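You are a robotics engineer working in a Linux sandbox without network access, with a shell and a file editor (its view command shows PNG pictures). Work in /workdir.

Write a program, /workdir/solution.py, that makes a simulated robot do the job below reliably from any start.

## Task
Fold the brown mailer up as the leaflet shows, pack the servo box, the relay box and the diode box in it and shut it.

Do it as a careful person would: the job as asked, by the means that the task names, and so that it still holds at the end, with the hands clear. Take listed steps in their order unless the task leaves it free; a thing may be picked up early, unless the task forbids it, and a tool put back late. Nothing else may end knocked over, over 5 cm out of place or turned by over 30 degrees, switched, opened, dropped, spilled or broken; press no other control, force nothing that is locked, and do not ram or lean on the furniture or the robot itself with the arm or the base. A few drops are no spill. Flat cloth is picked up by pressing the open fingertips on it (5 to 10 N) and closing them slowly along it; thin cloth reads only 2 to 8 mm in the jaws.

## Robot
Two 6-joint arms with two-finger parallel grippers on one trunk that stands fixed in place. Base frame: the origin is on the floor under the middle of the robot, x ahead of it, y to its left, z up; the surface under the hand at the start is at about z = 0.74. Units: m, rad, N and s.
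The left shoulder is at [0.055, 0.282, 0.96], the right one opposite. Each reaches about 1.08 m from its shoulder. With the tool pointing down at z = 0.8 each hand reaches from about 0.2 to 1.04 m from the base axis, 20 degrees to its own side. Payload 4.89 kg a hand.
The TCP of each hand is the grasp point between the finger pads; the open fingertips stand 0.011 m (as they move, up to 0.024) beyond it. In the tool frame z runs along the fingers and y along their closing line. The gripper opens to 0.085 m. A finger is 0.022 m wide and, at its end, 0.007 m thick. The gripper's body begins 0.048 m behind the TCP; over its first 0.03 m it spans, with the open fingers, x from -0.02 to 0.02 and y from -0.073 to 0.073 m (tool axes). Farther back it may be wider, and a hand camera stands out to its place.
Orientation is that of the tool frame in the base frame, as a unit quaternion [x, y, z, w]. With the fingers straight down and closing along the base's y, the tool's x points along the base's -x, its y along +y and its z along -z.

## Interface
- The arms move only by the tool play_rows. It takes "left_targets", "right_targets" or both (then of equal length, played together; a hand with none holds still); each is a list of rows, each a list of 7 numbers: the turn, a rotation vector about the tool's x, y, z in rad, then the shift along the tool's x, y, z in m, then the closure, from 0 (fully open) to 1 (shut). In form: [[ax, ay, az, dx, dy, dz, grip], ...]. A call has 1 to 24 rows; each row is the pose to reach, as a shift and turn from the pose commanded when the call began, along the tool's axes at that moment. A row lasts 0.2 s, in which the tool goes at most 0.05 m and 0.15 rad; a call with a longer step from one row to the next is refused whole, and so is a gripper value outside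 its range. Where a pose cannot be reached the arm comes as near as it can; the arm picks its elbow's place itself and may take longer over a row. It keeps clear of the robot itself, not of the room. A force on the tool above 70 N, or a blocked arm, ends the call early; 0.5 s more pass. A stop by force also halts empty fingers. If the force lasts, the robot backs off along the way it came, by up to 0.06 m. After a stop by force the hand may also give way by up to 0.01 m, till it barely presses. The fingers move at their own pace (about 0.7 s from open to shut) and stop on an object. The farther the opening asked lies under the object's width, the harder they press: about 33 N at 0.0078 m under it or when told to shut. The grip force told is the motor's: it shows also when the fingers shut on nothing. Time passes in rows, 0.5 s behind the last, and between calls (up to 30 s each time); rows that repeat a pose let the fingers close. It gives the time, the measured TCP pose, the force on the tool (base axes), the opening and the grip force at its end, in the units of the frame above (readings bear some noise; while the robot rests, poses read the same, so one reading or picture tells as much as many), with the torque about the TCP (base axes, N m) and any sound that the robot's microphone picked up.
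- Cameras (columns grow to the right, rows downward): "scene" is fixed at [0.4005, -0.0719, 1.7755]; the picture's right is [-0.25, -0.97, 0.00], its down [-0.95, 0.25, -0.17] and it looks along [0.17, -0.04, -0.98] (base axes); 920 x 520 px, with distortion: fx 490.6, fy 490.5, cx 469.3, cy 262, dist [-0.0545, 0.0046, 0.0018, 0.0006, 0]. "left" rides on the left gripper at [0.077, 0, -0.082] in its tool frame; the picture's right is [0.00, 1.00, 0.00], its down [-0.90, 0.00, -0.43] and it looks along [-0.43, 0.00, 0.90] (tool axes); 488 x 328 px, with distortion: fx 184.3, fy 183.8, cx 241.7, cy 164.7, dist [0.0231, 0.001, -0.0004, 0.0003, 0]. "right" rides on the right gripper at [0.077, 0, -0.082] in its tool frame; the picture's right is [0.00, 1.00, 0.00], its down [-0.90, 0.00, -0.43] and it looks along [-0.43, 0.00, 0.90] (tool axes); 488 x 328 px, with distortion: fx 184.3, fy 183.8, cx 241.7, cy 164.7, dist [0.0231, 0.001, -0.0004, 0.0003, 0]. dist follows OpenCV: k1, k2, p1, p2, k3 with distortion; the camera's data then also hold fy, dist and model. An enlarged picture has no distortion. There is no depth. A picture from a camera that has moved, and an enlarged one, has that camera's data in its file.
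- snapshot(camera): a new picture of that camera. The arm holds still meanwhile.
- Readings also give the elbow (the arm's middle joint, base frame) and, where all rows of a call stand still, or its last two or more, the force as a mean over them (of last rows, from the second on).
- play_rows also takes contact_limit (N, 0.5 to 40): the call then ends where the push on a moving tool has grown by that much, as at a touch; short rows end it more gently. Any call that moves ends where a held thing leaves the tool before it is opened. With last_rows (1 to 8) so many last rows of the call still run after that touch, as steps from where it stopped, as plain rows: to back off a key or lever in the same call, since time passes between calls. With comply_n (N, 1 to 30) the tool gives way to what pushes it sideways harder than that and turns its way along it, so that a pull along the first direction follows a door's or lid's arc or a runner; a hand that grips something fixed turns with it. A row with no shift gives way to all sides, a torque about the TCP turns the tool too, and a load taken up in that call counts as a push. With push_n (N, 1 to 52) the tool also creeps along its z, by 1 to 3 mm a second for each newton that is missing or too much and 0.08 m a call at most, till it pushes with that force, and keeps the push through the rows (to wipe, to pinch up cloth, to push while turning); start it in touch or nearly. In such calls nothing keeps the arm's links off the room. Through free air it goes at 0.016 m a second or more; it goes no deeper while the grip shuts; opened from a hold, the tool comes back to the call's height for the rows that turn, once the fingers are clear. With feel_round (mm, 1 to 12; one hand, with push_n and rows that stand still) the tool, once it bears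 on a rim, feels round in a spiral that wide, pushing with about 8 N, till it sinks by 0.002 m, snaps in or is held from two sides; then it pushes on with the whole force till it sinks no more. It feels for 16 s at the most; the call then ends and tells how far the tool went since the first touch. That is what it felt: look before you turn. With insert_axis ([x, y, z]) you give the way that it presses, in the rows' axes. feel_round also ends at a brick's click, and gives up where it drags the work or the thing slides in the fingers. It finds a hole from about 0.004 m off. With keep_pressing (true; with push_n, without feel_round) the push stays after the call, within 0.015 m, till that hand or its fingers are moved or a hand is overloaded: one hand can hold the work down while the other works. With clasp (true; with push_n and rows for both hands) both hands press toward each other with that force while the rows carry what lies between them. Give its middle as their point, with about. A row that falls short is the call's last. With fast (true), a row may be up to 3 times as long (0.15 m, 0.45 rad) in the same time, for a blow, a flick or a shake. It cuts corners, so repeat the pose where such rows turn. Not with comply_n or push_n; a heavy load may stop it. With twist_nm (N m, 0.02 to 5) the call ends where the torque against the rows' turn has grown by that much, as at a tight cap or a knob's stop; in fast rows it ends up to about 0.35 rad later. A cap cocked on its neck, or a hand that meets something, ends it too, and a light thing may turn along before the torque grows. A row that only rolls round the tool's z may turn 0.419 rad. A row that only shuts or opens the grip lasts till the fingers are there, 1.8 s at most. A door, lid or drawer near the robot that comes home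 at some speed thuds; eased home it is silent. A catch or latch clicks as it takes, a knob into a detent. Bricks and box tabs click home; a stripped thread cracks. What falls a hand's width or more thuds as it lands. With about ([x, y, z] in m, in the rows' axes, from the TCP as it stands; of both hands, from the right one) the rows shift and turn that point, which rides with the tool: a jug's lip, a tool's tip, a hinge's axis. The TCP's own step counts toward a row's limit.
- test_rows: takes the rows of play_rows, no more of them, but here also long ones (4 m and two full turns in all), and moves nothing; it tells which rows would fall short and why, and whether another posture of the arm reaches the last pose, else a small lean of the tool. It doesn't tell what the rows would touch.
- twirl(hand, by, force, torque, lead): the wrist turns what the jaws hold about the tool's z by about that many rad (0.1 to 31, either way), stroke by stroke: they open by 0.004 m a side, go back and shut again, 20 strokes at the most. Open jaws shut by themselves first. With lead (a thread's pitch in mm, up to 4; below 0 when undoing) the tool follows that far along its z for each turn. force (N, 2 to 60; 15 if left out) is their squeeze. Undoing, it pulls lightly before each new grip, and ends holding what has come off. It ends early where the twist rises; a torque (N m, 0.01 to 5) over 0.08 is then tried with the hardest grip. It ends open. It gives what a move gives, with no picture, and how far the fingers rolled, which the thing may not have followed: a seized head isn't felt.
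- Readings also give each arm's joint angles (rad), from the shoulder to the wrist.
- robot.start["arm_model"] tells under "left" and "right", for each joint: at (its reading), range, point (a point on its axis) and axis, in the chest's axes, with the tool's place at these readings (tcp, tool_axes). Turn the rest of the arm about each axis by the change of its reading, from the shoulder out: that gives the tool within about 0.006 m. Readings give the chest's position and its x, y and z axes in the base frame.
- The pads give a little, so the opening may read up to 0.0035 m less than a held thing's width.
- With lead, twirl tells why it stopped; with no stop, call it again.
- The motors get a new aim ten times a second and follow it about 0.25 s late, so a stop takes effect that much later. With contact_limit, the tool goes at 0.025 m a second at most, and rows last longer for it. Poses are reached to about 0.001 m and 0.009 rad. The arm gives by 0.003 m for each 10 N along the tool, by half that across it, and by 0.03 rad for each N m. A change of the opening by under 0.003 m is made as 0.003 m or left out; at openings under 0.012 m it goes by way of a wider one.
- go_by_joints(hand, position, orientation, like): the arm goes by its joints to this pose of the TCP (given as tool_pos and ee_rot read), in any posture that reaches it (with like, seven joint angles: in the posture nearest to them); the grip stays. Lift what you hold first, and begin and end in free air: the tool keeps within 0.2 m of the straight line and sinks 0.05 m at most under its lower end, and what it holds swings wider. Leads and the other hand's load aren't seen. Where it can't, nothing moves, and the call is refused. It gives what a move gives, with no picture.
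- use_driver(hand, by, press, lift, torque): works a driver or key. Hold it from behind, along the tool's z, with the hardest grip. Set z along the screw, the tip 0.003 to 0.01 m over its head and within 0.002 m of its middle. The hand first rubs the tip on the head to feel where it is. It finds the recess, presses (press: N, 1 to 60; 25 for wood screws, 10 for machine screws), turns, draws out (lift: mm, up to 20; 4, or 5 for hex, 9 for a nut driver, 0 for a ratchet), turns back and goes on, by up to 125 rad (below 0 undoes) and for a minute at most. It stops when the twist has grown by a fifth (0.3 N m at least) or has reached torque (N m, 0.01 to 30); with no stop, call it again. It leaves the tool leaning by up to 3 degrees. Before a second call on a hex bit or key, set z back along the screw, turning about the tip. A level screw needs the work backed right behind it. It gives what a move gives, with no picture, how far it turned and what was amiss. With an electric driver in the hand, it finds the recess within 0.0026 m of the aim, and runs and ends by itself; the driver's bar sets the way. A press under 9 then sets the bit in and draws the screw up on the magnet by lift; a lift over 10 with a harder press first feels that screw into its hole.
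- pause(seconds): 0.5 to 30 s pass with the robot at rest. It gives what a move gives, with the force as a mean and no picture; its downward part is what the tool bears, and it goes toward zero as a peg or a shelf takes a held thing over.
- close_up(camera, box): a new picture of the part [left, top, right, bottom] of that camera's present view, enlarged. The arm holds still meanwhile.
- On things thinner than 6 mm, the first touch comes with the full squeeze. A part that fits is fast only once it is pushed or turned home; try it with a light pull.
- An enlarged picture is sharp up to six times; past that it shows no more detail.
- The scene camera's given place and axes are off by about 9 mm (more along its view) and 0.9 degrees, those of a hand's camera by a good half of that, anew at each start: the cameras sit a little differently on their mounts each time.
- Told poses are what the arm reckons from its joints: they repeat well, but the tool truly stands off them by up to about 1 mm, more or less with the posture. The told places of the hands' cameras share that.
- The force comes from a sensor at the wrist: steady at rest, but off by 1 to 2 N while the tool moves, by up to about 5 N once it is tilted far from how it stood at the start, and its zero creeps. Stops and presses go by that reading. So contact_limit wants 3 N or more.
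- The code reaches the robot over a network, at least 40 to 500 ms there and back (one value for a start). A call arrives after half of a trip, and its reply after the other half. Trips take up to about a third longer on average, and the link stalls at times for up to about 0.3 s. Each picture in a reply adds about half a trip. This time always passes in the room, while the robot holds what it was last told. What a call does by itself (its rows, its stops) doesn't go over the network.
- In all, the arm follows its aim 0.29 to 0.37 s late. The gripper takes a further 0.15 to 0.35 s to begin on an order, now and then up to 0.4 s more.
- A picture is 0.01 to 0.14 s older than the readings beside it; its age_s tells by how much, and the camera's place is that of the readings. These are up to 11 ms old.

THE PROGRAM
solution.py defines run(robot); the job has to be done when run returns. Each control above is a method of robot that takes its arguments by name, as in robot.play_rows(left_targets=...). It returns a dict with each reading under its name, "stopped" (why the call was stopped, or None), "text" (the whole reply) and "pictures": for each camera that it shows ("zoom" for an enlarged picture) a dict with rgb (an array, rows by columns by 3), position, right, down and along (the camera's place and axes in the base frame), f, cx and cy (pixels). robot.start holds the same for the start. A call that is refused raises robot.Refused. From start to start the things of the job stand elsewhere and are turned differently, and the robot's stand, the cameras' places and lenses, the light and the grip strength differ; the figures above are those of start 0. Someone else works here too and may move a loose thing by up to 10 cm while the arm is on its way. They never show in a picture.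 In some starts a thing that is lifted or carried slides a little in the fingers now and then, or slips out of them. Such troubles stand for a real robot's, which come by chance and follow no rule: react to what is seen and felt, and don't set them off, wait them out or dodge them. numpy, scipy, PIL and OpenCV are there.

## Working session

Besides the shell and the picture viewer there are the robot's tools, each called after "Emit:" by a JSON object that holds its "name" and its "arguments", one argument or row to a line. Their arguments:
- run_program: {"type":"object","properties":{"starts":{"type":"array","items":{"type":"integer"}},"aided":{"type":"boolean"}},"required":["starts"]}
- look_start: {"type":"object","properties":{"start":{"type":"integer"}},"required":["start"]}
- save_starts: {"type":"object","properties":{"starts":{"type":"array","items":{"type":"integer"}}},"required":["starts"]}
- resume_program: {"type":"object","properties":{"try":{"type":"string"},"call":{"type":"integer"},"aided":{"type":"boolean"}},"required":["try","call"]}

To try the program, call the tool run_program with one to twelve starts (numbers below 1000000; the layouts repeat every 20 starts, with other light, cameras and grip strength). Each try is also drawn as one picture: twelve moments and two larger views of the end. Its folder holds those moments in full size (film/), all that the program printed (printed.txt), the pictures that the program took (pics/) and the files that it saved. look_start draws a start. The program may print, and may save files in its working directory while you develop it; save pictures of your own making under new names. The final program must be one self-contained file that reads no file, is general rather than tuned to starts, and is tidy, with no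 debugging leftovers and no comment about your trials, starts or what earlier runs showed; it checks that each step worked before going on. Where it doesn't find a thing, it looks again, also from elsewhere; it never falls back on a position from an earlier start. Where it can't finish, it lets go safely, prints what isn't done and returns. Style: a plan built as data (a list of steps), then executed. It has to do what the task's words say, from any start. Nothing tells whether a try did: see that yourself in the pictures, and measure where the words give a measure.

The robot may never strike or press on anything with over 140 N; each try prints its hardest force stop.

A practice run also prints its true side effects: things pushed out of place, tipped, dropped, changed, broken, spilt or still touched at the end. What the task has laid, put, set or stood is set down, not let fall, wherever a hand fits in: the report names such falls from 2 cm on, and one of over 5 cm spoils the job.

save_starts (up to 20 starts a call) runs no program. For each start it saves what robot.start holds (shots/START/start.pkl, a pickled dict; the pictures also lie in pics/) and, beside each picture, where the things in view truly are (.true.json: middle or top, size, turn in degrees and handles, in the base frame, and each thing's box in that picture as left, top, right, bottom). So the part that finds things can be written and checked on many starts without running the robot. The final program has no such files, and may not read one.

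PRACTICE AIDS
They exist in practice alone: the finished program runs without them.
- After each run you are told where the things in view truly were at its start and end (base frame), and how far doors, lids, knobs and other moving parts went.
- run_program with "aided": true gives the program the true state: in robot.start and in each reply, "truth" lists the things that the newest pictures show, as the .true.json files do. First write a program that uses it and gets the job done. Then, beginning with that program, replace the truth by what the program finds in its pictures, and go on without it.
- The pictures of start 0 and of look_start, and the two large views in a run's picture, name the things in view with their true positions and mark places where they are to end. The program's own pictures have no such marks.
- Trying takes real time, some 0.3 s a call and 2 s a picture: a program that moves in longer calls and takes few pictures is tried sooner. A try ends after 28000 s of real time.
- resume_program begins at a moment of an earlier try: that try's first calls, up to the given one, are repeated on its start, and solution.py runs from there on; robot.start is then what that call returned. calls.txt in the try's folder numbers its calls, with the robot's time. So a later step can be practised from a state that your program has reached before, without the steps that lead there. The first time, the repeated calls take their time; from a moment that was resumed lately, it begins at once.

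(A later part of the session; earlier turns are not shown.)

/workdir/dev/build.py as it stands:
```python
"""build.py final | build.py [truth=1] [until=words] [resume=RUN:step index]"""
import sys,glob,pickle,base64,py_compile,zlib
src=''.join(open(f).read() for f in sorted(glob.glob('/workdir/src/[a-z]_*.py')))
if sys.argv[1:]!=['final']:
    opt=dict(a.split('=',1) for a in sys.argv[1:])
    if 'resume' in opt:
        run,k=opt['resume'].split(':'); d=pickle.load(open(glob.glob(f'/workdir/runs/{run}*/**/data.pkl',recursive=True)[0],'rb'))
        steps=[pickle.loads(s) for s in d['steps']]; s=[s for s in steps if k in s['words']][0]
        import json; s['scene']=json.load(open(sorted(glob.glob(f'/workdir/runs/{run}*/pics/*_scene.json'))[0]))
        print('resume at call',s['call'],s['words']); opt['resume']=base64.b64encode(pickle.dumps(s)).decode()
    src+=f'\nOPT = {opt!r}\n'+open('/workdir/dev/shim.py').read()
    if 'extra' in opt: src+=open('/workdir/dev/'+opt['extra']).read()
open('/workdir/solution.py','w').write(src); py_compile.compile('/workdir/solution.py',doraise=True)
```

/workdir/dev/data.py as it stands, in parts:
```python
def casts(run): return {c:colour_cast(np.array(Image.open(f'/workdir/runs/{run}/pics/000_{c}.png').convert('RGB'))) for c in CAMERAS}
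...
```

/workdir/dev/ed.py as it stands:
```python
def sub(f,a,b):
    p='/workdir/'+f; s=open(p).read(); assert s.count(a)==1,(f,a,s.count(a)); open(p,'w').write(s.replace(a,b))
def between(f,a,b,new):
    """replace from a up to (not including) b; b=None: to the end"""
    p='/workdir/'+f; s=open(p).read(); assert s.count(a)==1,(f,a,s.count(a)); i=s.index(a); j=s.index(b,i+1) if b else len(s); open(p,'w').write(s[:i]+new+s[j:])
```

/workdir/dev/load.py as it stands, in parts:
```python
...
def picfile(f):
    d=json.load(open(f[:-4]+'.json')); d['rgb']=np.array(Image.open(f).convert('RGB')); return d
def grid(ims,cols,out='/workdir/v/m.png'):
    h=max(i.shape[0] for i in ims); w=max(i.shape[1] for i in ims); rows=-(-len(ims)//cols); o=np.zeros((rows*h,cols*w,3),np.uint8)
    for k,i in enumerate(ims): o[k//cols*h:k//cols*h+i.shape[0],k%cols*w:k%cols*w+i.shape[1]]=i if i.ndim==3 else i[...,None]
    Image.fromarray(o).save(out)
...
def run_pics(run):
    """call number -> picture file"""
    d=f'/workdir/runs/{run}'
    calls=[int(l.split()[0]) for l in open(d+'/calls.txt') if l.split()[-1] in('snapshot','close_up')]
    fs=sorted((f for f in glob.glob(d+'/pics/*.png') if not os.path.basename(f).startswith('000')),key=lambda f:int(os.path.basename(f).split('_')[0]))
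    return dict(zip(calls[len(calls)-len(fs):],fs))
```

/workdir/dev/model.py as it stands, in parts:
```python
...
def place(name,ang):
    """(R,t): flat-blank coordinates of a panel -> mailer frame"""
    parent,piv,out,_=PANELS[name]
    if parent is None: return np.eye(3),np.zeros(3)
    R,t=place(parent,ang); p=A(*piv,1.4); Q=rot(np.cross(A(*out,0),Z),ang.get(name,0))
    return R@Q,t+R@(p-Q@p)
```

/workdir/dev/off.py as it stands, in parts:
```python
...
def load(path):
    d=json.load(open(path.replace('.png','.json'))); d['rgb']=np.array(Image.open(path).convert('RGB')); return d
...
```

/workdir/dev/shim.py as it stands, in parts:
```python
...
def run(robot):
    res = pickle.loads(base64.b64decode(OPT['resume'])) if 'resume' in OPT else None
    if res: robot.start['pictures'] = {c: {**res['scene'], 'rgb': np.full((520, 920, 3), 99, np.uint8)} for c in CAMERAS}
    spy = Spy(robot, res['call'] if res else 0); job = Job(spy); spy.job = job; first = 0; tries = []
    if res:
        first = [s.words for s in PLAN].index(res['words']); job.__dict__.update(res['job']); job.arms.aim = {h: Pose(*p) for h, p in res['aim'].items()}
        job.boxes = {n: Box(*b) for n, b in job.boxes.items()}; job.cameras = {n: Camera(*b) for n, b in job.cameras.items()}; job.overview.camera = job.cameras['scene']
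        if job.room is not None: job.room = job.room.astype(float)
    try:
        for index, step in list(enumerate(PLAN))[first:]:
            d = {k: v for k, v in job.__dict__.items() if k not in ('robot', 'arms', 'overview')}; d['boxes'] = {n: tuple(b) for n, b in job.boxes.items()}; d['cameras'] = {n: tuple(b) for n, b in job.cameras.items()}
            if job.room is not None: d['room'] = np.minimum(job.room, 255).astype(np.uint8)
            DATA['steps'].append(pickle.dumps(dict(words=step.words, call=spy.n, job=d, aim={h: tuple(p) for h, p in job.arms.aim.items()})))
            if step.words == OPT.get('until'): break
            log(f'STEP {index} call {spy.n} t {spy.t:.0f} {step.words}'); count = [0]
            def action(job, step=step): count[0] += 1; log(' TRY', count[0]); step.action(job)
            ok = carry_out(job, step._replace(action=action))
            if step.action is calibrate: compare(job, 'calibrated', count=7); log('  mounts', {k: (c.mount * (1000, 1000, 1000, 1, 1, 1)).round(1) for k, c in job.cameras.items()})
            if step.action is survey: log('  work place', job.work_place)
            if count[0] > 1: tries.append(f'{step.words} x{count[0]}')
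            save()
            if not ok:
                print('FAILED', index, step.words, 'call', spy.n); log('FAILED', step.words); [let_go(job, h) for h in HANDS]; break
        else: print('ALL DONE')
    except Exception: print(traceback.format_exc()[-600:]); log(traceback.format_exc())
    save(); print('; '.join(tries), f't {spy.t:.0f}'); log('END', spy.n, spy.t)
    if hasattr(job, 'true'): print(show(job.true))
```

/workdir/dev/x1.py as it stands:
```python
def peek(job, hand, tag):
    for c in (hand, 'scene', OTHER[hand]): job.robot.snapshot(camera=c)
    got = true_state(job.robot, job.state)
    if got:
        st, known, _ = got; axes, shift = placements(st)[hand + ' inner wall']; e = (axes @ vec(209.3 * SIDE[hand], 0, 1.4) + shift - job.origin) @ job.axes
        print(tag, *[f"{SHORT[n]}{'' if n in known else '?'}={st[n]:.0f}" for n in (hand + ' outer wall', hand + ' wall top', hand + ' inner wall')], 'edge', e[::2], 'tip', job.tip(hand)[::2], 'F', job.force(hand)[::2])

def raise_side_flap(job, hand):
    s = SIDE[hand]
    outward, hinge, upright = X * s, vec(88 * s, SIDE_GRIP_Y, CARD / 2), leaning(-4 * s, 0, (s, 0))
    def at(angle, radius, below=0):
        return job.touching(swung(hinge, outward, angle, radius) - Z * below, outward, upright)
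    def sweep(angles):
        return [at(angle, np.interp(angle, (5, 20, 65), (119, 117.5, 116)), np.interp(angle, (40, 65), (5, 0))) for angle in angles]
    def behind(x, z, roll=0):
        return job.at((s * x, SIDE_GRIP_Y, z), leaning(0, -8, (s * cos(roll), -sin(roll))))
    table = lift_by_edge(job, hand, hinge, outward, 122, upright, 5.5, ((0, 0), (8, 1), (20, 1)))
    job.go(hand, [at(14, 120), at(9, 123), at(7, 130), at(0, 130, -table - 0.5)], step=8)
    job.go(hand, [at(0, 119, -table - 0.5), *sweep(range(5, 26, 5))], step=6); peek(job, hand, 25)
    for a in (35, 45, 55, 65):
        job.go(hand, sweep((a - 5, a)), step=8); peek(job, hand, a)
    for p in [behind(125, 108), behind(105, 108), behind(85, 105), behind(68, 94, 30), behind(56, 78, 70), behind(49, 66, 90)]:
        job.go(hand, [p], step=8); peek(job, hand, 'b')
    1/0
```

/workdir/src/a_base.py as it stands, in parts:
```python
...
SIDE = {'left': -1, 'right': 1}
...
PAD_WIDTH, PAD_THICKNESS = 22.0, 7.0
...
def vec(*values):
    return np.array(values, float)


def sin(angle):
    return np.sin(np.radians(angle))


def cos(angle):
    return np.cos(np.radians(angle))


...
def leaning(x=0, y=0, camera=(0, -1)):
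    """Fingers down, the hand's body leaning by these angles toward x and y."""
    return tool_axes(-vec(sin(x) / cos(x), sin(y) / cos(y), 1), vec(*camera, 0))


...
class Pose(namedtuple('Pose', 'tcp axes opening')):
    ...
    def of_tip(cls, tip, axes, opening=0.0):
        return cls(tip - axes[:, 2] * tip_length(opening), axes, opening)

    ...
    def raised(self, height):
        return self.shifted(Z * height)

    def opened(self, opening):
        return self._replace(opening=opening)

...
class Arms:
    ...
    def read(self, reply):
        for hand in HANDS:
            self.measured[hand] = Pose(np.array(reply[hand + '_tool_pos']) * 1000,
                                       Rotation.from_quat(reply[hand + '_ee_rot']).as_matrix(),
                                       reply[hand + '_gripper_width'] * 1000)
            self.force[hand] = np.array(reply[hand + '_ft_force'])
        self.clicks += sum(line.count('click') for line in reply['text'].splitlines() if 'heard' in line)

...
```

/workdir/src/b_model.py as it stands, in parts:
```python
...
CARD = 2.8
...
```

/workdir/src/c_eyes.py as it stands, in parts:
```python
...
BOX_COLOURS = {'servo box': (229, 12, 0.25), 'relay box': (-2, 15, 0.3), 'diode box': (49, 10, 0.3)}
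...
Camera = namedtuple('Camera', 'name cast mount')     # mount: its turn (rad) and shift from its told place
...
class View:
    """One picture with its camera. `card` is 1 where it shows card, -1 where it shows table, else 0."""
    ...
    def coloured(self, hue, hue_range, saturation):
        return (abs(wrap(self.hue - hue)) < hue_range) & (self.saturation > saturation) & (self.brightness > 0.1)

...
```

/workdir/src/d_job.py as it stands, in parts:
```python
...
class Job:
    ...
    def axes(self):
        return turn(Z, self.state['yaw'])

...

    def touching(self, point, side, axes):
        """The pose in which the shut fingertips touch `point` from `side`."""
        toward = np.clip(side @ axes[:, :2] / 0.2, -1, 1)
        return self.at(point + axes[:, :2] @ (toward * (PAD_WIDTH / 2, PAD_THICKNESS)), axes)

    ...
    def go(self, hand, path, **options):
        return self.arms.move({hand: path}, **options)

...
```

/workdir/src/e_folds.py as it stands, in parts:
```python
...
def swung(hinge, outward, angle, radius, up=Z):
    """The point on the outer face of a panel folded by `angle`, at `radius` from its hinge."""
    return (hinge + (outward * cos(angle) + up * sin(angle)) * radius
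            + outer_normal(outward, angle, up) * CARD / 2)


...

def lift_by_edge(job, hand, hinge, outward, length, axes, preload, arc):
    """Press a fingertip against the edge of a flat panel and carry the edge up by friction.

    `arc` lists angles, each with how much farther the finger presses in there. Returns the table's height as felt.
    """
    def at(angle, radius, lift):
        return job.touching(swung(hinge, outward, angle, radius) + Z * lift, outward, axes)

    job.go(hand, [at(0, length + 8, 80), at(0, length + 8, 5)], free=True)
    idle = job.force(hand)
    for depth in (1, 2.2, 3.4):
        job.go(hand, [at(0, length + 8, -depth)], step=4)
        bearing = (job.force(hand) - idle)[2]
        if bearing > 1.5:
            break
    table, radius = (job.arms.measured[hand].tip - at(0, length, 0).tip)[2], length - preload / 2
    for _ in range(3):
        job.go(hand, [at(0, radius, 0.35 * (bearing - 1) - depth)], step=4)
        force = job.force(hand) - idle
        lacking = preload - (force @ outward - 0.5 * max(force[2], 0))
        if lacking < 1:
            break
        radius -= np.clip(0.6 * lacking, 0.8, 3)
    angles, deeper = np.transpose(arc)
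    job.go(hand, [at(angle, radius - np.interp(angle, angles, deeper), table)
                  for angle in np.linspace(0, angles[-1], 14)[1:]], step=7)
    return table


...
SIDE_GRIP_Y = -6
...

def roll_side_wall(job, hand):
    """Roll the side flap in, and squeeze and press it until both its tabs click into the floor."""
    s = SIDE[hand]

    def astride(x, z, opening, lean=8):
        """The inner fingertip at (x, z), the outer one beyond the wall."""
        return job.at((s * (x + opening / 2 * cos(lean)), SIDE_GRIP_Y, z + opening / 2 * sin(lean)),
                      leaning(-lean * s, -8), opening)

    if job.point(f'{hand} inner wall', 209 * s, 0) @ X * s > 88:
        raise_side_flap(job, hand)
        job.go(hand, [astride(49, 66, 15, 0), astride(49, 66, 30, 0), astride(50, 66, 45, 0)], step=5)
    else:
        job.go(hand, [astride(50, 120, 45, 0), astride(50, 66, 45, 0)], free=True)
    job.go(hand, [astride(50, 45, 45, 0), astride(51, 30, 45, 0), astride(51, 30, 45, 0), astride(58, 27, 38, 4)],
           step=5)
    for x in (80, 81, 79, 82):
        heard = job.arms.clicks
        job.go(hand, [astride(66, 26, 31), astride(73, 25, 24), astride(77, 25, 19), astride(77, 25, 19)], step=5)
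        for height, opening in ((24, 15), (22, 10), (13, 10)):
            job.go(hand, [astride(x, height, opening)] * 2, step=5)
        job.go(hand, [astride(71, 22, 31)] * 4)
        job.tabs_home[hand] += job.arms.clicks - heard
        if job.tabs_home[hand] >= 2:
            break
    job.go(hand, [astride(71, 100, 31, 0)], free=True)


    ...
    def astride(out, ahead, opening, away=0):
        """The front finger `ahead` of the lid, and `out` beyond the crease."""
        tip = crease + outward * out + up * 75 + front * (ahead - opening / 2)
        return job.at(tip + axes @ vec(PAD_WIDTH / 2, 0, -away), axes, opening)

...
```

```bash
cd /workdir; python3 - <<'EOF'
s=open('dev/x1.py').read(); s=s[:s.index('def raise_side_flap')]
s+='''def raise_side_flap(job, hand):
    s = SIDE[hand]
    outward, hinge, upright = X * s, vec(88 * s, SIDE_GRIP_Y, CARD / 2), leaning(-4 * s, 0, (s, 0))
    def at(angle, radius, opening=0):
        pose = job.touching(swung(hinge, outward, angle, radius), outward, upright)
        return Pose.of_tip(pose.tip, pose.axes, opening)
    def behind(x, z, roll=0):
        return job.at((s * x, SIDE_GRIP_Y, z), leaning(0, -8, (s * cos(roll), -sin(roll))))
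    table = lift_by_edge(job, hand, hinge, outward, 122, upright, 5.5, ((0, 0), (8, 1), (12, 1))); peek(job, hand, 12)
    job.go(hand, [job.arms.aim[hand].opened(30)]); peek(job, hand, 'open')
    job.go(hand, [at(16, 116, 20), at(20, 114, 0)], step=4); peek(job, hand, 20)
    for a in (35, 50, 65):
        job.go(hand, [at(a - 7, 113), at(a, 113)], step=8); peek(job, hand, a)
    for p in [behind(125, 108), behind(85, 105)]:
        job.go(hand, [p], step=8); peek(job, hand, 'b')
    raise SystemExit
'''
open('dev/x1.py','w').write(s)
EOF
sed -i 's/    except Exception: print(traceback/    except SystemExit: pass\n    except Exception: print(traceback/' dev/shim.py; python3 dev/build.py "resume=047_start22:roll the left" extra=x1.py
```

```text
resume at call 202 roll the left side wall in
```

Emit:
{"name": "resume_program", "arguments": {
  "try": "047_start22",
  "call": 202,
  "aided": true
}}

```text
start 22: the program ran to its end; ended at 439 s after 35 calls; force stops 0; side effects: mailer right roll is still touched; mailer right inner is still touched; picture: runs/049_start22/film.png
truly, at the start (base frame, m): brown mailer middle [0.519, -0.056, 0.741], turned -68.0 degrees; servo box middle [0.644, 0.207, 0.75], turned 37.0 degrees; brown mailer inside top [0.523, -0.054, 0.743], turned -68.0 degrees; relay box middle [0.381, -0.24, 0.75], turned -66.0 degrees; diode box middle [0.72, -0.198, 0.75], turned 166.0 degrees; brown mailer right inner wall middle [0.587, -0.224, 0.741], turned to 0.0 degrees (shut 90.0, open 0.0); brown mailer right wall top middle [0.575, -0.195, 0.741], turned to 0.0 degrees (shut 90.0, open 0.0); brown mailer right outer wall middle [0.563, -0.165, 0.741], turned to -0.0 degrees (shut 90.0, open 0.0);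 brown mailer left back ear middle [0.554, 0.075, 0.741], turned to 0.0 degrees (shut 90.0, open 0.0); brown mailer left inner wall middle [0.451, 0.113, 0.741], turned to 0.0 degrees (shut 90.0, open 0.0); brown mailer left wall top middle [0.463, 0.083, 0.741], turned to 0.0 degrees (shut 90.0, open 0.0); brown mailer right back ear middle [0.635, -0.126, 0.741], turned to 0.0 degrees (shut 90.0, open 0.0); brown mailer left lid wing middle [0.635, 0.097, 0.741], turned to 0.0 degrees (shut 90.0, open 0.0); brown mailer left outer wall middle [0.475, 0.053, 0.741], turned to -0.0 degrees (shut 90.0, open 0.0); brown mailer right front ear middle [0.484, -0.187, 0.741], turned to -0.0 degrees (shut 90.0, open 0.0); brown mailer right lid wing middle [0.709, -0.085, 0.741], turned to 0.0 degrees (shut 90.0, open 0.0)
truly, at the end (base frame, m): brown mailer middle [0.457, 0.001, 0.742], turned -90.0 degrees; servo box middle [0.385, -0.608, 0.75], turned 90.0 degrees; brown mailer inside top [0.461, 0.001, 0.743], turned -90.0 degrees; relay box middle [0.403, -0.384, 0.75], turned -90.0 degrees; brown mailer right wall top middle [0.458, -0.148, 0.741], turned to -1.0 degrees (shut 90.0, open 0.0); brown mailer right inner wall middle [0.458, -0.18, 0.741], turned to 1.1 degrees (shut 90.0, open 0.0); brown mailer right outer wall middle [0.458, -0.116, 0.742], turned to 0.0 degrees (shut 90.0, open 0.0); brown mailer left lid wing middle [0.51, 0.1, 0.853], turned to 0.5 degrees (shut 90.0, open 0.0); brown mailer right front ear middle [0.429, -0.084, 0.768], turned to 89.9 degrees (shut 90.0, open 0.0); brown mailer right back ear middle [0.488, -0.084, 0.769], turned to 87.9 degrees (shut 90.0, open 0.0); brown mailer left front ear middle [0.428, 0.087, 0.768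], turned to 87.7 degrees (shut 90.0, open 0.0); brown mailer left back ear middle [0.487, 0.088, 0.769], turned to 86.3 degrees (shut 90.0, open 0.0); brown mailer lid middle [0.511, 0.002, 0.852], turned to 1.0 degrees (shut 90.0, open 0.0); brown mailer right lid wing middle [0.511, -0.097, 0.853], turned to 0.2 degrees (shut 90.0, open 0.0); brown mailer tuck flap middle [0.509, 0.002, 0.93], turned to 1.3 degrees (shut 90.0, open 0.0); brown mailer left outer wall middle [0.457, 0.119, 0.742], turned to -0.0 degrees (shut 90.0, open 0.0)
truly, parts that move: brown mailer right inner wall turns from 90 (shut) to 0 (open) degrees: 0 at the start, 0 to 1.2 on the way, 1.1 at the end; brown mailer right wall top turns from 90 (shut) to 0 (open) degrees: 0 at the start, -1.1 to 0 on the way, -1 at the end; brown mailer right outer wall turns from 90 (shut) to 0 (open) degrees: -0 at the start, -0 to -0 on the way, 0 at the end; brown mailer left back ear turns from 90 (shut) to 0 (open) degrees: 0 at the start, 0 to 86.3 on the way, 86.3 at the end; brown mailer left inner wall turns from 90 (shut) to 0 (open) degrees: 0 at the start, 0 to 7.4 on the way, 0.2 at the end; brown mailer left wall top turns from 90 (shut) to 0 (open) degrees: 0 at the start, -0.4 to 7.8 on the way, 0 at the end; brown mailer right back ear turns from 90 (shut) to 0 (open) degrees: 0 at the start, 0 to 87.9 on the way, 87.9 at the end; brown mailer left lid wing turns from 90 (shut) to 0 (open) degrees: 0 at the start, 0 to 0.6 on the way, 0.5 at the end
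12 LOW=4 LWT=8 LIW=7 edge [-205.5   25.9] tip [-216.7   25.1] F [-4.1 -1. ]
open LOW=-0 LWT=0 LIW=0 edge [-209.1    1.4] tip [-216.1   25.4] F [ 0.8 -1.5]
20 LOW=-0 LWT=0 LIW=0 edge [-209.1    1.4] tip [-206.9   39.8] F [ 0.2 -0.3]
35 LOW=-0 LWT=0 LIW=0 edge [-209.1    1.4] tip [-192.3   66.4] F [ 0.6 -0.3]
50 LOW=-0 LWT=0 LIW=0 edge [-209.1    1.6] tip [-173.    87.8] F [ 0.7 -0.9]
65 LOW=-0 LWT=0 LIW=0 edge [-209.     1.6] tip [-148.3  104.5] F [ 0.1 -0.5]
b LOW=-0 LWT=0 LIW=0 edge [-209.     1.6] tip [-124.8  109.4] F [ 0.7 -0.9]
b LOW=-0 LWT?=-1 LIW?=-1 edge [-209.     0.2] tip [-85.1 105.1] F [ 0.4 -0.3]
 t 437
(458.0,1.8,-90.0) FW=92 BW=90 LFE=88 LBE=-28 RFE=90 RBE=88
```

```bash
cd /workdir; python3 - <<'EOF'
exec(open('dev/ed.py').read())
sub('src/e_folds.py',"def lift_by_edge(job, hand, hinge, outward, length, axes, preload, arc):","def lift_by_edge(job, hand, hinge, outward, length, axes, preload, arc, opening=0):")
sub('src/e_folds.py',"        return job.touching(swung(hinge, outward, angle, radius) + Z * lift, outward, axes)\n","        return job.touching(swung(hinge, outward, angle, radius) + Z * lift, outward, axes, opening)\n")
sub('src/d_job.py','''    def touching(self, point, side, axes):
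        """The pose in which the shut fingertips touch `point` from `side`."""''','''    def touching(self, point, side, axes, opening=0.0):
        """The pose in which the fingertips touch `point` from `side`."""''')
sub('src/d_job.py',"(PAD_WIDTH / 2, PAD_THICKNESS)), axes)","(PAD_WIDTH / 2, PAD_THICKNESS + opening / 2)), axes, opening)")
s=open('dev/x1.py').read(); s=s[:s.index('def raise_side_flap')]
s+='''def raise_side_flap(job, hand):
    s = SIDE[hand]
    outward, hinge, upright = X * s, vec(88 * s, SIDE_GRIP_Y, CARD / 2), leaning(-4 * s, 0, (s, 0))
    def at(angle, radius, opening=0):
        return job.touching(swung(hinge, outward, angle, radius), outward, upright, opening)
    def behind(x, z, roll=0):
        return job.at((s * x, SIDE_GRIP_Y, z), leaning(0, -8, (s * cos(roll), -sin(roll))))
    lift_by_edge(job, hand, hinge, outward, 122, upright, 5.5, ((0, 0), (8, 1), (11, 1)), 36); peek(job, hand, 12)
    lifted = job.arms.aim[hand]
    corner = lifted.tip - lifted.axes[:, 0] * PAD_WIDTH / 2
    def stepped(front, back):
        """The fingers' tips moved outward and downward by so much."""
        front, back = (job.axes @ vec(out * s, y, -down) for y, (out, down) in ((-25, front), (25, back)))
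        swing = Rotation.align_vectors([back - front], [job.axes @ Y])[0].as_matrix()
        return Pose(corner + (front + back) / 2 + swing @ (lifted.tcp - corner), swing @ lifted.axes, 36)
    job.go(hand, [stepped((0, 0), (2.5, 0)), stepped((0, 0), (3, 9)), stepped((0, 0), (3, 9)), stepped((0, 0), (-1, 9))]); peek(job, hand, 'B')
    job.go(hand, [stepped((2.5, 0), (-1, 9)), stepped((2.5, 9), (-1, 9)), stepped((2.5, 9), (-1, 9)), stepped((-1, 9), (-1, 9))]); peek(job, hand, 'A')
    for a in (20, 35, 50, 65):
        job.go(hand, [at(a - 7, 116, 36 * (a < 40)).raised(-8), at(a, 116, 36 * (a < 40)).raised(-8)], step=8); peek(job, hand, a)
    for p in [behind(125, 104), behind(105, 108), behind(85, 105)]:
        job.go(hand, [p], step=8); peek(job, hand, 'b')
    raise SystemExit
'''
open('dev/x1.py','w').write(s)
EOF
python3 dev/build.py "resume=047_start22:roll the left" extra=x1.py
```

```text
resume at call 202 roll the left side wall in
```

Emit:
{"name": "resume_program", "arguments": {
  "try": "047_start22",
  "call": 202,
  "aided": true
}}

```text
start 22: the program ran to its end; ended at 446 s after 43 calls; force stops 0; side effects: mailer right roll is still touched; mailer right inner is still touched; picture: runs/050_start22/film.png
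truly, at the start (base frame, m): brown mailer middle [0.519, -0.056, 0.741], turned -68.0 degrees; servo box middle [0.644, 0.207, 0.75], turned 37.0 degrees; brown mailer inside top [0.523, -0.054, 0.743], turned -68.0 degrees; relay box middle [0.381, -0.24, 0.75], turned -66.0 degrees; diode box middle [0.72, -0.198, 0.75], turned 166.0 degrees; brown mailer right inner wall middle [0.587, -0.224, 0.741], turned to 0.0 degrees (shut 90.0, open 0.0); brown mailer right wall top middle [0.575, -0.195, 0.741], turned to 0.0 degrees (shut 90.0, open 0.0); brown mailer right outer wall middle [0.563, -0.165, 0.741], turned to -0.0 degrees (shut 90.0, open 0.0); brown mailer left back ear middle [0.554, 0.075, 0.741], turned to 0.0 degrees (shut 90.0, open 0.0); brown mailer left inner wall middle [0.451, 0.113, 0.741], turned to 0.0 degrees (shut 90.0, open 0.0); brown mailer left wall top middle [0.463, 0.083, 0.741], turned to 0.0 degrees (shut 90.0, open 0.0); brown mailer right back ear middle [0.635, -0.126, 0.741], turned to 0.0 degrees (shut 90.0, open 0.0); brown mailer left lid wing middle [0.635, 0.097, 0.741], turned to 0.0 degrees (shut 90.0, open 0.0); brown mailer left outer wall middle [0.475, 0.053, 0.741], turned to -0.0 degrees (shut 90.0, open 0.0); brown mailer right front ear middle [0.484, -0.187, 0.741], turned to -0.0 degrees (shut 90.0, open 0.0); brown mailer right lid wing middle [0.709, -0.085, 0.741], turned to 0.0 degrees (shut 90.0, open 0.0)
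truly, at the end (base frame, m): brown mailer middle [0.458, 0.0, 0.742], turned -90.0 degrees; servo box middle [0.385, -0.608, 0.75], turned 90.0 degrees; brown mailer inside top [0.462, 0.0, 0.743], turned -90.0 degrees; relay box middle [0.403, -0.384, 0.75], turned -90.0 degrees; brown mailer right wall top middle [0.459, -0.15, 0.741], turned to -0.9 degrees (shut 90.0, open 0.0); brown mailer right inner wall middle [0.459, -0.182, 0.741], turned to 1.0 degrees (shut 90.0, open 0.0); brown mailer right outer wall middle [0.458, -0.117, 0.741], turned to 0.1 degrees (shut 90.0, open 0.0); brown mailer left lid wing middle [0.511, 0.098, 0.853], turned to 0.5 degrees (shut 90.0, open 0.0); brown mailer right front ear middle [0.429, -0.085, 0.768], turned to 89.9 degrees (shut 90.0, open 0.0); brown mailer right back ear middle [0.489, -0.086, 0.769], turned to 87.9 degrees (shut 90.0, open 0.0); brown mailer left front ear middle [0.428, 0.086, 0.768], turned to 87.7 degrees (shut 90.0, open 0.0); brown mailer left back ear middle [0.488, 0.087, 0.77], turned to 86.2 degrees (shut 90.0, open 0.0); brown mailer lid middle [0.511, 0.0, 0.852], turned to 1.0 degrees (shut 90.0, open 0.0); brown mailer right lid wing middle [0.512, -0.098, 0.853], turned to 0.2 degrees (shut 90.0, open 0.0); brown mailer tuck flap middle [0.51, 0.0, 0.93], turned to 1.3 degrees (shut 90.0, open 0.0); brown mailer left outer wall middle [0.457, 0.118, 0.742], turned to -0.3 degrees (shut 90.0, open 0.0)
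truly, parts that move: brown mailer right inner wall turns from 90 (shut) to 0 (open) degrees: 0 at the start, 0 to 1.2 on the way, 1 at the end; brown mailer right wall top turns from 90 (shut) to 0 (open) degrees: 0 at the start, -1.1 to 0 on the way, -0.9 at the end; brown mailer right outer wall turns from 90 (shut) to 0 (open) degrees: -0 at the start, -0 to 0.1 on the way, 0.1 at the end; brown mailer left back ear turns from 90 (shut) to 0 (open) degrees: 0 at the start, 0 to 86.3 on the way, 86.2 at the end; brown mailer left inner wall turns from 90 (shut) to 0 (open) degrees: 0 at the start, 0 to 31.2 on the way, 11.7 at the end; brown mailer left wall top turns from 90 (shut) to 0 (open) degrees: 0 at the start, -1.5 to 14.9 on the way, -1.5 at the end; brown mailer right back ear turns from 90 (shut) to 0 (open) degrees: 0 at the start, 0 to 87.9 on the way, 87.9 at the end; brown mailer left lid wing turns from 90 (shut) to 0 (open) degrees: 0 at the start, 0 to 0.6 on the way, 0.5 at the end
12 LOW=0 LWT=10 LIW=10 edge [-204.4   22.9] tip [-217.8   23.3] F [-6.2  0. ]
B LOW=-0 LWT=10 LIW=10 edge [-204.    22.5] tip [-217.6   19.2] F [-7.   2.1]
A LOW=-0 LWT=7 LIW=8 edge [-205.7   16.8] tip [-219.3   14.9] F [-14.6   2.9]
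20 LOW=-0 LWT=14 LIW=20 edge [-198.    34.4] tip [-211.5   33.2] F [-9.4  3.4]
35 LOW=10 LWT=15 LIW=31 edge [-182.    60.1] tip [-195.7   59.9] F [-1.7  0.4]
50 LOW=-0 LWT=-2 LIW=12 edge [-206.8   10.5] tip [-174.9   82.4] F [ 0.4 -0.4]
65 LOW=-0 LWT=-2 LIW=12 edge [-206.8   10.5] tip [-149.4   99. ] F [ 0.2 -0.6]
b LOW=-0 LWT=-2 LIW=12 edge [-206.8   10.5] tip [-125.8  104.4] F [-0.1 -0.1]
b LOW=-0 LWT?=-1 LIW?=-1 edge [-207.8   -0.4] tip [-105.3  108.3] F [ 0.4 -0.6]
b LOW=-0 LWT?=-1 LIW?=-1 edge [-207.8   -0.4] tip [-85.1 105.1] F [ 0.4 -0.2]
 t 444
(458.0,1.8,-90.0) FW=92 BW=90 LFE=88 LBE=-28 RFE=90 RBE=88
```

```bash
cd /workdir; ls runs/050_start22/pics | head -30 | tr '\n' ' '; python3 - <<'EOF'
exec(open('/workdir/dev/load.py').read())
fs=sorted(glob.glob('runs/050_start22/pics/*_left.png'),key=lambda f:int(os.path.basename(f).split('_')[0]))
fs=[f for f in fs if not os.path.basename(f).startswith('000')][-10:]
grid([cv2.resize(np.array(Image.open(f).convert('RGB'))[60:260,100:390],None,fx=2,fy=2,interpolation=cv2.INTER_CUBIC) for f in (fs[0],fs[1],fs[2],fs[5])],2)
EOF
```

```text
243_right.json 243_right.png 248_left.json 248_left.png 249_scene.json 249_scene.png 250_right.json 250_right.png 252_left.json 252_left.png 253_scene.json 253_scene.png 254_right.json 254_right.png 256_left.json 256_left.png 257_scene.json 257_scene.png 258_right.json 258_right.png 260_left.json 260_left.png 261_scene.json 261_scene.png 262_right.json 262_right.png 264_left.json 264_left.png 265_scene.json 265_scene.png 
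```

View /workdir/v/m.png

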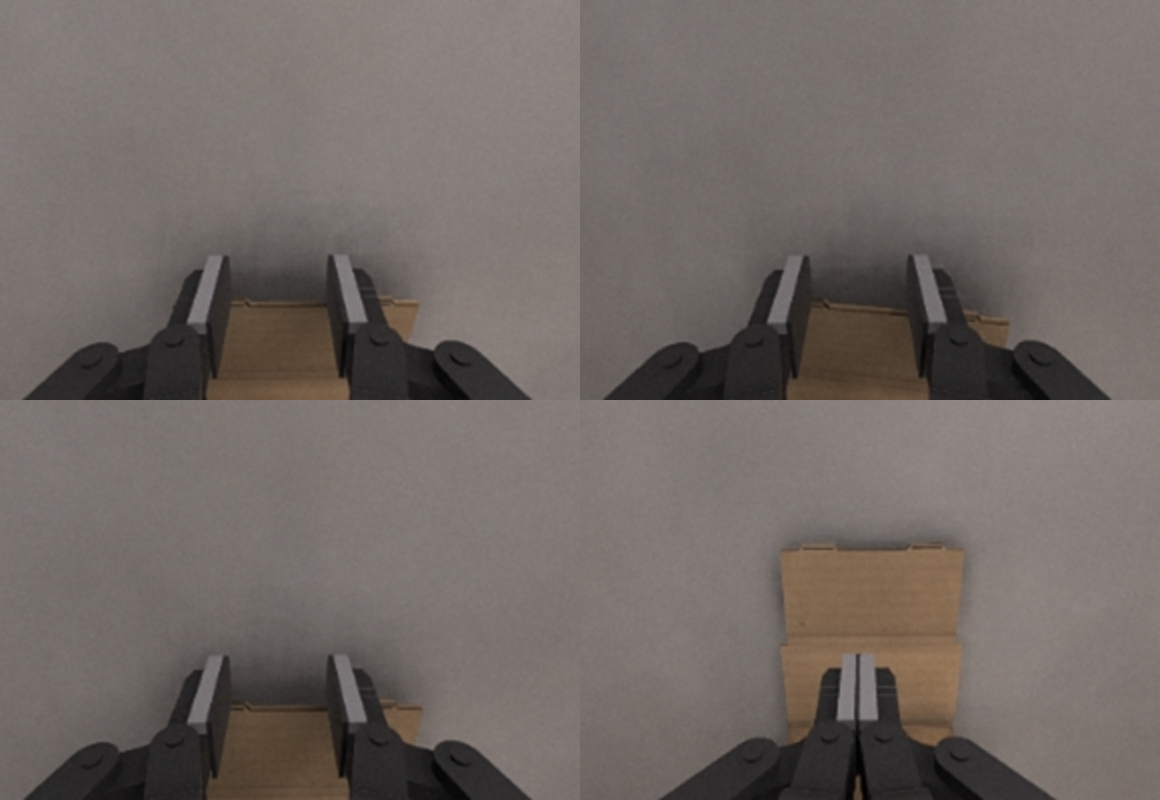

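```bash
cd /workdir; python3 - <<'EOF'
s=open('dev/x1.py').read()
s=s.replace("vec(88 * s, SIDE_GRIP_Y, CARD / 2)","vec(88 * s, 0, CARD / 2)").replace("122, upright, 5.5, ((0, 0), (8, 1), (11, 1)), 36)","124.5, upright, 5.5, ((0, 0), (8, 0.7), (12, 0.7)), 50)").replace("((-25, front), (25, back))","((-32, front), (32, back))").replace("lifted.axes, 36)","lifted.axes, 50)")
s=s.replace("stepped((0, 0), (-1, 9))]","stepped((0, 0), (0, 9))]").replace("stepped((2.5, 0), (-1, 9)), stepped((2.5, 9), (-1, 9)), stepped((2.5, 9), (-1, 9)), stepped((-1, 9), (-1, 9))","stepped((3.5, 0), (0, 9)), stepped((3.5, 0), (0, 9)), stepped((3.5, 9), (0, 9)), stepped((3.5, 9), (0, 9)), stepped((0, 9), (0, 9))")
s=s.replace("[at(a - 7, 116, 36 * (a < 40)).raised(-8), at(a, 116, 36 * (a < 40)).raised(-8)]","[at(b, 121 if a < 40 else 117, 50 * (a < 40)).raised(-9) for b in (a - 7, a)]")
open('dev/x1.py','w').write(s)
EOF
python3 dev/build.py "resume=047_start22:roll the left" extra=x1.py
```

```text
resume at call 202 roll the left side wall in
```

Emit:
{"name": "resume_program", "arguments": {
  "try": "047_start22",
  "call": 202,
  "aided": true
}}

```text
start 22: the program ran to its end; ended at 447 s after 44 calls; force stops 0; side effects: mailer right roll is still touched; mailer right inner is still touched; mailer left inner is still touched; picture: runs/051_start22/film.png
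truly, at the start (base frame, m): brown mailer middle [0.519, -0.056, 0.741], turned -68.0 degrees; servo box middle [0.644, 0.207, 0.75], turned 37.0 degrees; brown mailer inside top [0.523, -0.054, 0.743], turned -68.0 degrees; relay box middle [0.381, -0.24, 0.75], turned -66.0 degrees; diode box middle [0.72, -0.198, 0.75], turned 166.0 degrees; brown mailer right inner wall middle [0.587, -0.224, 0.741], turned to 0.0 degrees (shut 90.0, open 0.0); brown mailer right wall top middle [0.575, -0.195, 0.741], turned to 0.0 degrees (shut 90.0, open 0.0); brown mailer right outer wall middle [0.563, -0.165, 0.741], turned to -0.0 degrees (shut 90.0, open 0.0); brown mailer left back ear middle [0.554, 0.075, 0.741], turned to 0.0 degrees (shut 90.0, open 0.0); brown mailer left inner wall middle [0.451, 0.113, 0.741], turned to 0.0 degrees (shut 90.0, open 0.0); brown mailer left wall top middle [0.463, 0.083, 0.741], turned to 0.0 degrees (shut 90.0, open 0.0); brown mailer right back ear middle [0.635, -0.126, 0.741], turned to 0.0 degrees (shut 90.0, open 0.0); brown mailer left lid wing middle [0.635, 0.097, 0.741], turned to 0.0 degrees (shut 90.0, open 0.0); brown mailer left outer wall middle [0.475, 0.053, 0.741], turned to -0.0 degrees (shut 90.0, open 0.0); brown mailer right front ear middle [0.484, -0.187, 0.741], turned to -0.0 degrees (shut 90.0, open 0.0); brown mailer right lid wing middle [0.709, -0.085, 0.741], turned to 0.0 degrees (shut 90.0, open 0.0)
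truly, at the end (base frame, m): brown mailer middle [0.457, 0.001, 0.742], turned -90.0 degrees; servo box middle [0.385, -0.608, 0.75], turned 90.0 degrees; brown mailer inside top [0.461, 0.001, 0.743], turned -90.0 degrees; relay box middle [0.403, -0.384, 0.75], turned -90.0 degrees; brown mailer right wall top middle [0.458, -0.149, 0.741], turned to -0.8 degrees (shut 90.0, open 0.0); brown mailer right inner wall middle [0.458, -0.181, 0.741], turned to 1.0 degrees (shut 90.0, open 0.0); brown mailer right outer wall middle [0.458, -0.117, 0.742], turned to -0.0 degrees (shut 90.0, open 0.0); brown mailer left inner wall middle [0.457, 0.086, 0.827], turned to 12.1 degrees (shut 90.0, open 0.0); brown mailer left lid wing middle [0.511, 0.1, 0.853], turned to 0.5 degrees (shut 90.0, open 0.0); brown mailer left wall top middle [0.457, 0.104, 0.801], turned to 38.0 degrees (shut 90.0, open 0.0); brown mailer right front ear middle [0.429, -0.084, 0.768], turned to 89.9 degrees (shut 90.0, open 0.0); brown mailer right back ear middle [0.489, -0.085, 0.77], turned to 87.9 degrees (shut 90.0, open 0.0); brown mailer left outer wall middle [0.457, 0.097, 0.77], turned to 74.3 degrees (shut 90.0, open 0.0); brown mailer left front ear middle [0.428, 0.086, 0.768], turned to 88.9 degrees (shut 90.0, open 0.0); brown mailer left back ear middle [0.487, 0.087, 0.77], turned to 88.1 degrees (shut 90.0, open 0.0); brown mailer lid middle [0.512, 0.001, 0.852], turned to 1.0 degrees (shut 90.0, open 0.0)
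truly, parts that move: brown mailer right inner wall turns from 90 (shut) to 0 (open) degrees: 0 at the start, 0 to 1.3 on the way, 1 at the end; brown mailer right wall top turns from 90 (shut) to 0 (open) degrees: 0 at the start, -1.1 to 0 on the way, -0.8 at the end; brown mailer right outer wall turns from 90 (shut) to 0 (open) degrees: -0 at the start, -0 to -0 on the way, -0 at the end; brown mailer left back ear turns from 90 (shut) to 0 (open) degrees: 0 at the start, 0 to 88.1 on the way, 88.1 at the end; brown mailer left inner wall turns from 90 (shut) to 0 (open) degrees: 0 at the start, 0 to 15.2 on the way, 12.1 at the end; brown mailer left wall top turns from 90 (shut) to 0 (open) degrees: 0 at the start, -0.4 to 40.7 on the way, 38 at the end; brown mailer right back ear turns from 90 (shut) to 0 (open) degrees: 0 at the start, 0 to 87.9 on the way, 87.9 at the end; brown mailer left lid wing turns from 90 (shut) to 0 (open) degrees: 0 at the start, 0 to 0.6 on the way, 0.5 at the end
12 LOW=4 LWT=8 LIW=8 edge [-205.6   25.3] tip [-219.2   25.5] F [-4.6 -0.3]
B LOW=2 LWT=9 LIW=9 edge [-205.5   24.1] tip [-219.4   20.7] F [-6.   0.7]
A LOW=3 LWT=9 LIW=9 edge [-205.2   24.7] tip [-219.3   17.1] F [-5.5  1.3]
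20 LOW=8 LWT=12 LIW=11 edge [-200.1   40.1] tip [-214.5   32.8] F [-3.2  0.3]
35 LOW=21 LWT=14 LIW=13 edge [-185.   68.] tip [-199.3   61.5] F [-2.3  0.9]
50 LOW=22 LWT=34 LIW=15 edge [-163.7   82.2] tip [-175.4   81.3] F [-0.5 -0.9]
65 LOW=38 LWT=35 LIW=15 edge [-137.9   99.7] tip [-150.4   98.6] F [-0.5  0.2]
b LOW=50 LWT=40 LIW=13 edge [-112.1  107.5] tip [-124.8  104. ] F [-0.3 -0.1]
b LOW=62 LWT=39 LIW=12 edge [-91.4 111.3] tip [-105.3  107.9] F [-0.3  0.2]
b LOW=74 LWT=38 LIW=12 edge [-69.1 110.2] tip [-85.  105.4] F [0. 1.]
 t 445
(458.0,1.8,-90.0) FW=92 BW=90 LFE=88 LBE=-28 RFE=90 RBE=88
```

```bash
cd /workdir; python3 - <<'EOF'
exec(open('dev/ed.py').read())
between('src/e_folds.py',"def raise_side_flap(","def roll_side_wall(",'''def raise_side_flap(job, hand):
    """Lift the side flap by its two tabs and roll it over the ears.

    The very corners of the fingertips would soon slip off, so each in turn takes a lower hold on the lifted edge.
    """
    s = SIDE[hand]
    upright, opening, span = leaning(-4 * s, 0, (s, 0)), 50, 32
    lift_by_edge(job, hand, vec(88 * s, 0, CARD / 2), X * s, 124.5, upright, 5.5, ((0, 0), (8, 0.7), (12, 0.7)), opening)
    lifted = job.arms.aim[hand]
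    corner = lifted.tip - lifted.axes[:, 0] * PAD_WIDTH / 2

    def stepped(*steps):
        """The front and the back fingertip, each moved outward and downward by so much."""
        front, back = (job.axes @ vec(out * s, y, -down) for y, (out, down) in zip((-span, span), steps))
        swing = Rotation.align_vectors([back - front], [job.axes @ Y])[0].as_matrix()
        return Pose(corner + (front + back) / 2 + swing @ (lifted.tcp - corner), swing @ lifted.axes, opening)

    def behind(x, z, roll=0):
        return job.at((s * x, SIDE_GRIP_Y, z), leaning(0, -8, (s * cos(roll), -sin(roll))))

    on, off, off_low, on_low = (0, 0), (3.5, 0), (3.5, 9), (0, 9)
    job.go(hand, [stepped(on, back) for back in (off, off, off_low, off_low, on_low)]
           + [stepped(front, on_low) for front in (off, off, off_low, off_low, on_low)])
    job.go(hand, [job.at((s * x, 0, z), upright, gap) for x, z, gap in (
        (214, 32, opening), (207, 47, opening), (197, 59, opening), (175, 70, 0), (150, 87, 0))]
        + [behind(125, 98), behind(105, 105), behind(85, 105), behind(68, 94, 30), behind(56, 78, 70),
           behind(49, 66, 90)], step=8)


''')
sub('src/e_folds.py',"""        job.go(hand, [astride(71, 22, 31)] * 4)
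        job.tabs_home[hand] += job.arms.clicks - heard
        if job.tabs_home[hand] >= 2:
""","""        only_ears = job.arms.measured[hand].opening < 12
        job.go(hand, [astride(71, 22, 31)] * 4)
        job.tabs_home[hand] += job.arms.clicks - heard
        if job.tabs_home[hand] >= 2 or only_ears:
""")
EOF
cat > dev/t6.py <<'EOF'
exec(open('/workdir/dev/load.py').read()); exec(open('/workdir/dev/data.py').read())
ims=[]
for run in sys.argv[1:]:
    d=pickle.load(open(f'/workdir/runs/{run}/data.pkl','rb')); P=run_pics(run); C=casts(run); k=0
    for L in d['looks']:
        if L['tag']=='box' and not L['found'] and k<2:
            k+=1; v=View(Camera(L['hand'],C[L['hand']],L['mounts'][L['hand']]),picfile(P[L['call']])); m=v.coloured(*BOX_COLOURS[L['name']])
            im=np.clip(v.rgb*170,0,255).astype(np.uint8); ims+= [im[40:290,120:370],(m*255).astype(np.uint8)[40:290,120:370]]
            print(run,L['call'],L['name'],L['hand'],'z',v.place[2].round())
grid(ims[:20],4)
EOF
python3 dev/t6.py 047_start21 047_start22 047_start26 047_start27 047_start30
```

```text
047_start21 21 relay box right z 962.0
047_start21 28 relay box right z 964.0
047_start22 353 servo box right z 893.0
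047_start22 375 relay box right z 894.0
047_start26 378 servo box right z 894.0
047_start26 400 relay box right z 893.0
047_start27 378 relay box right z 893.0
047_start27 407 diode box right z 893.0
047_start30 21 relay box right z 963.0
047_start30 26 relay box right z 893.0
```

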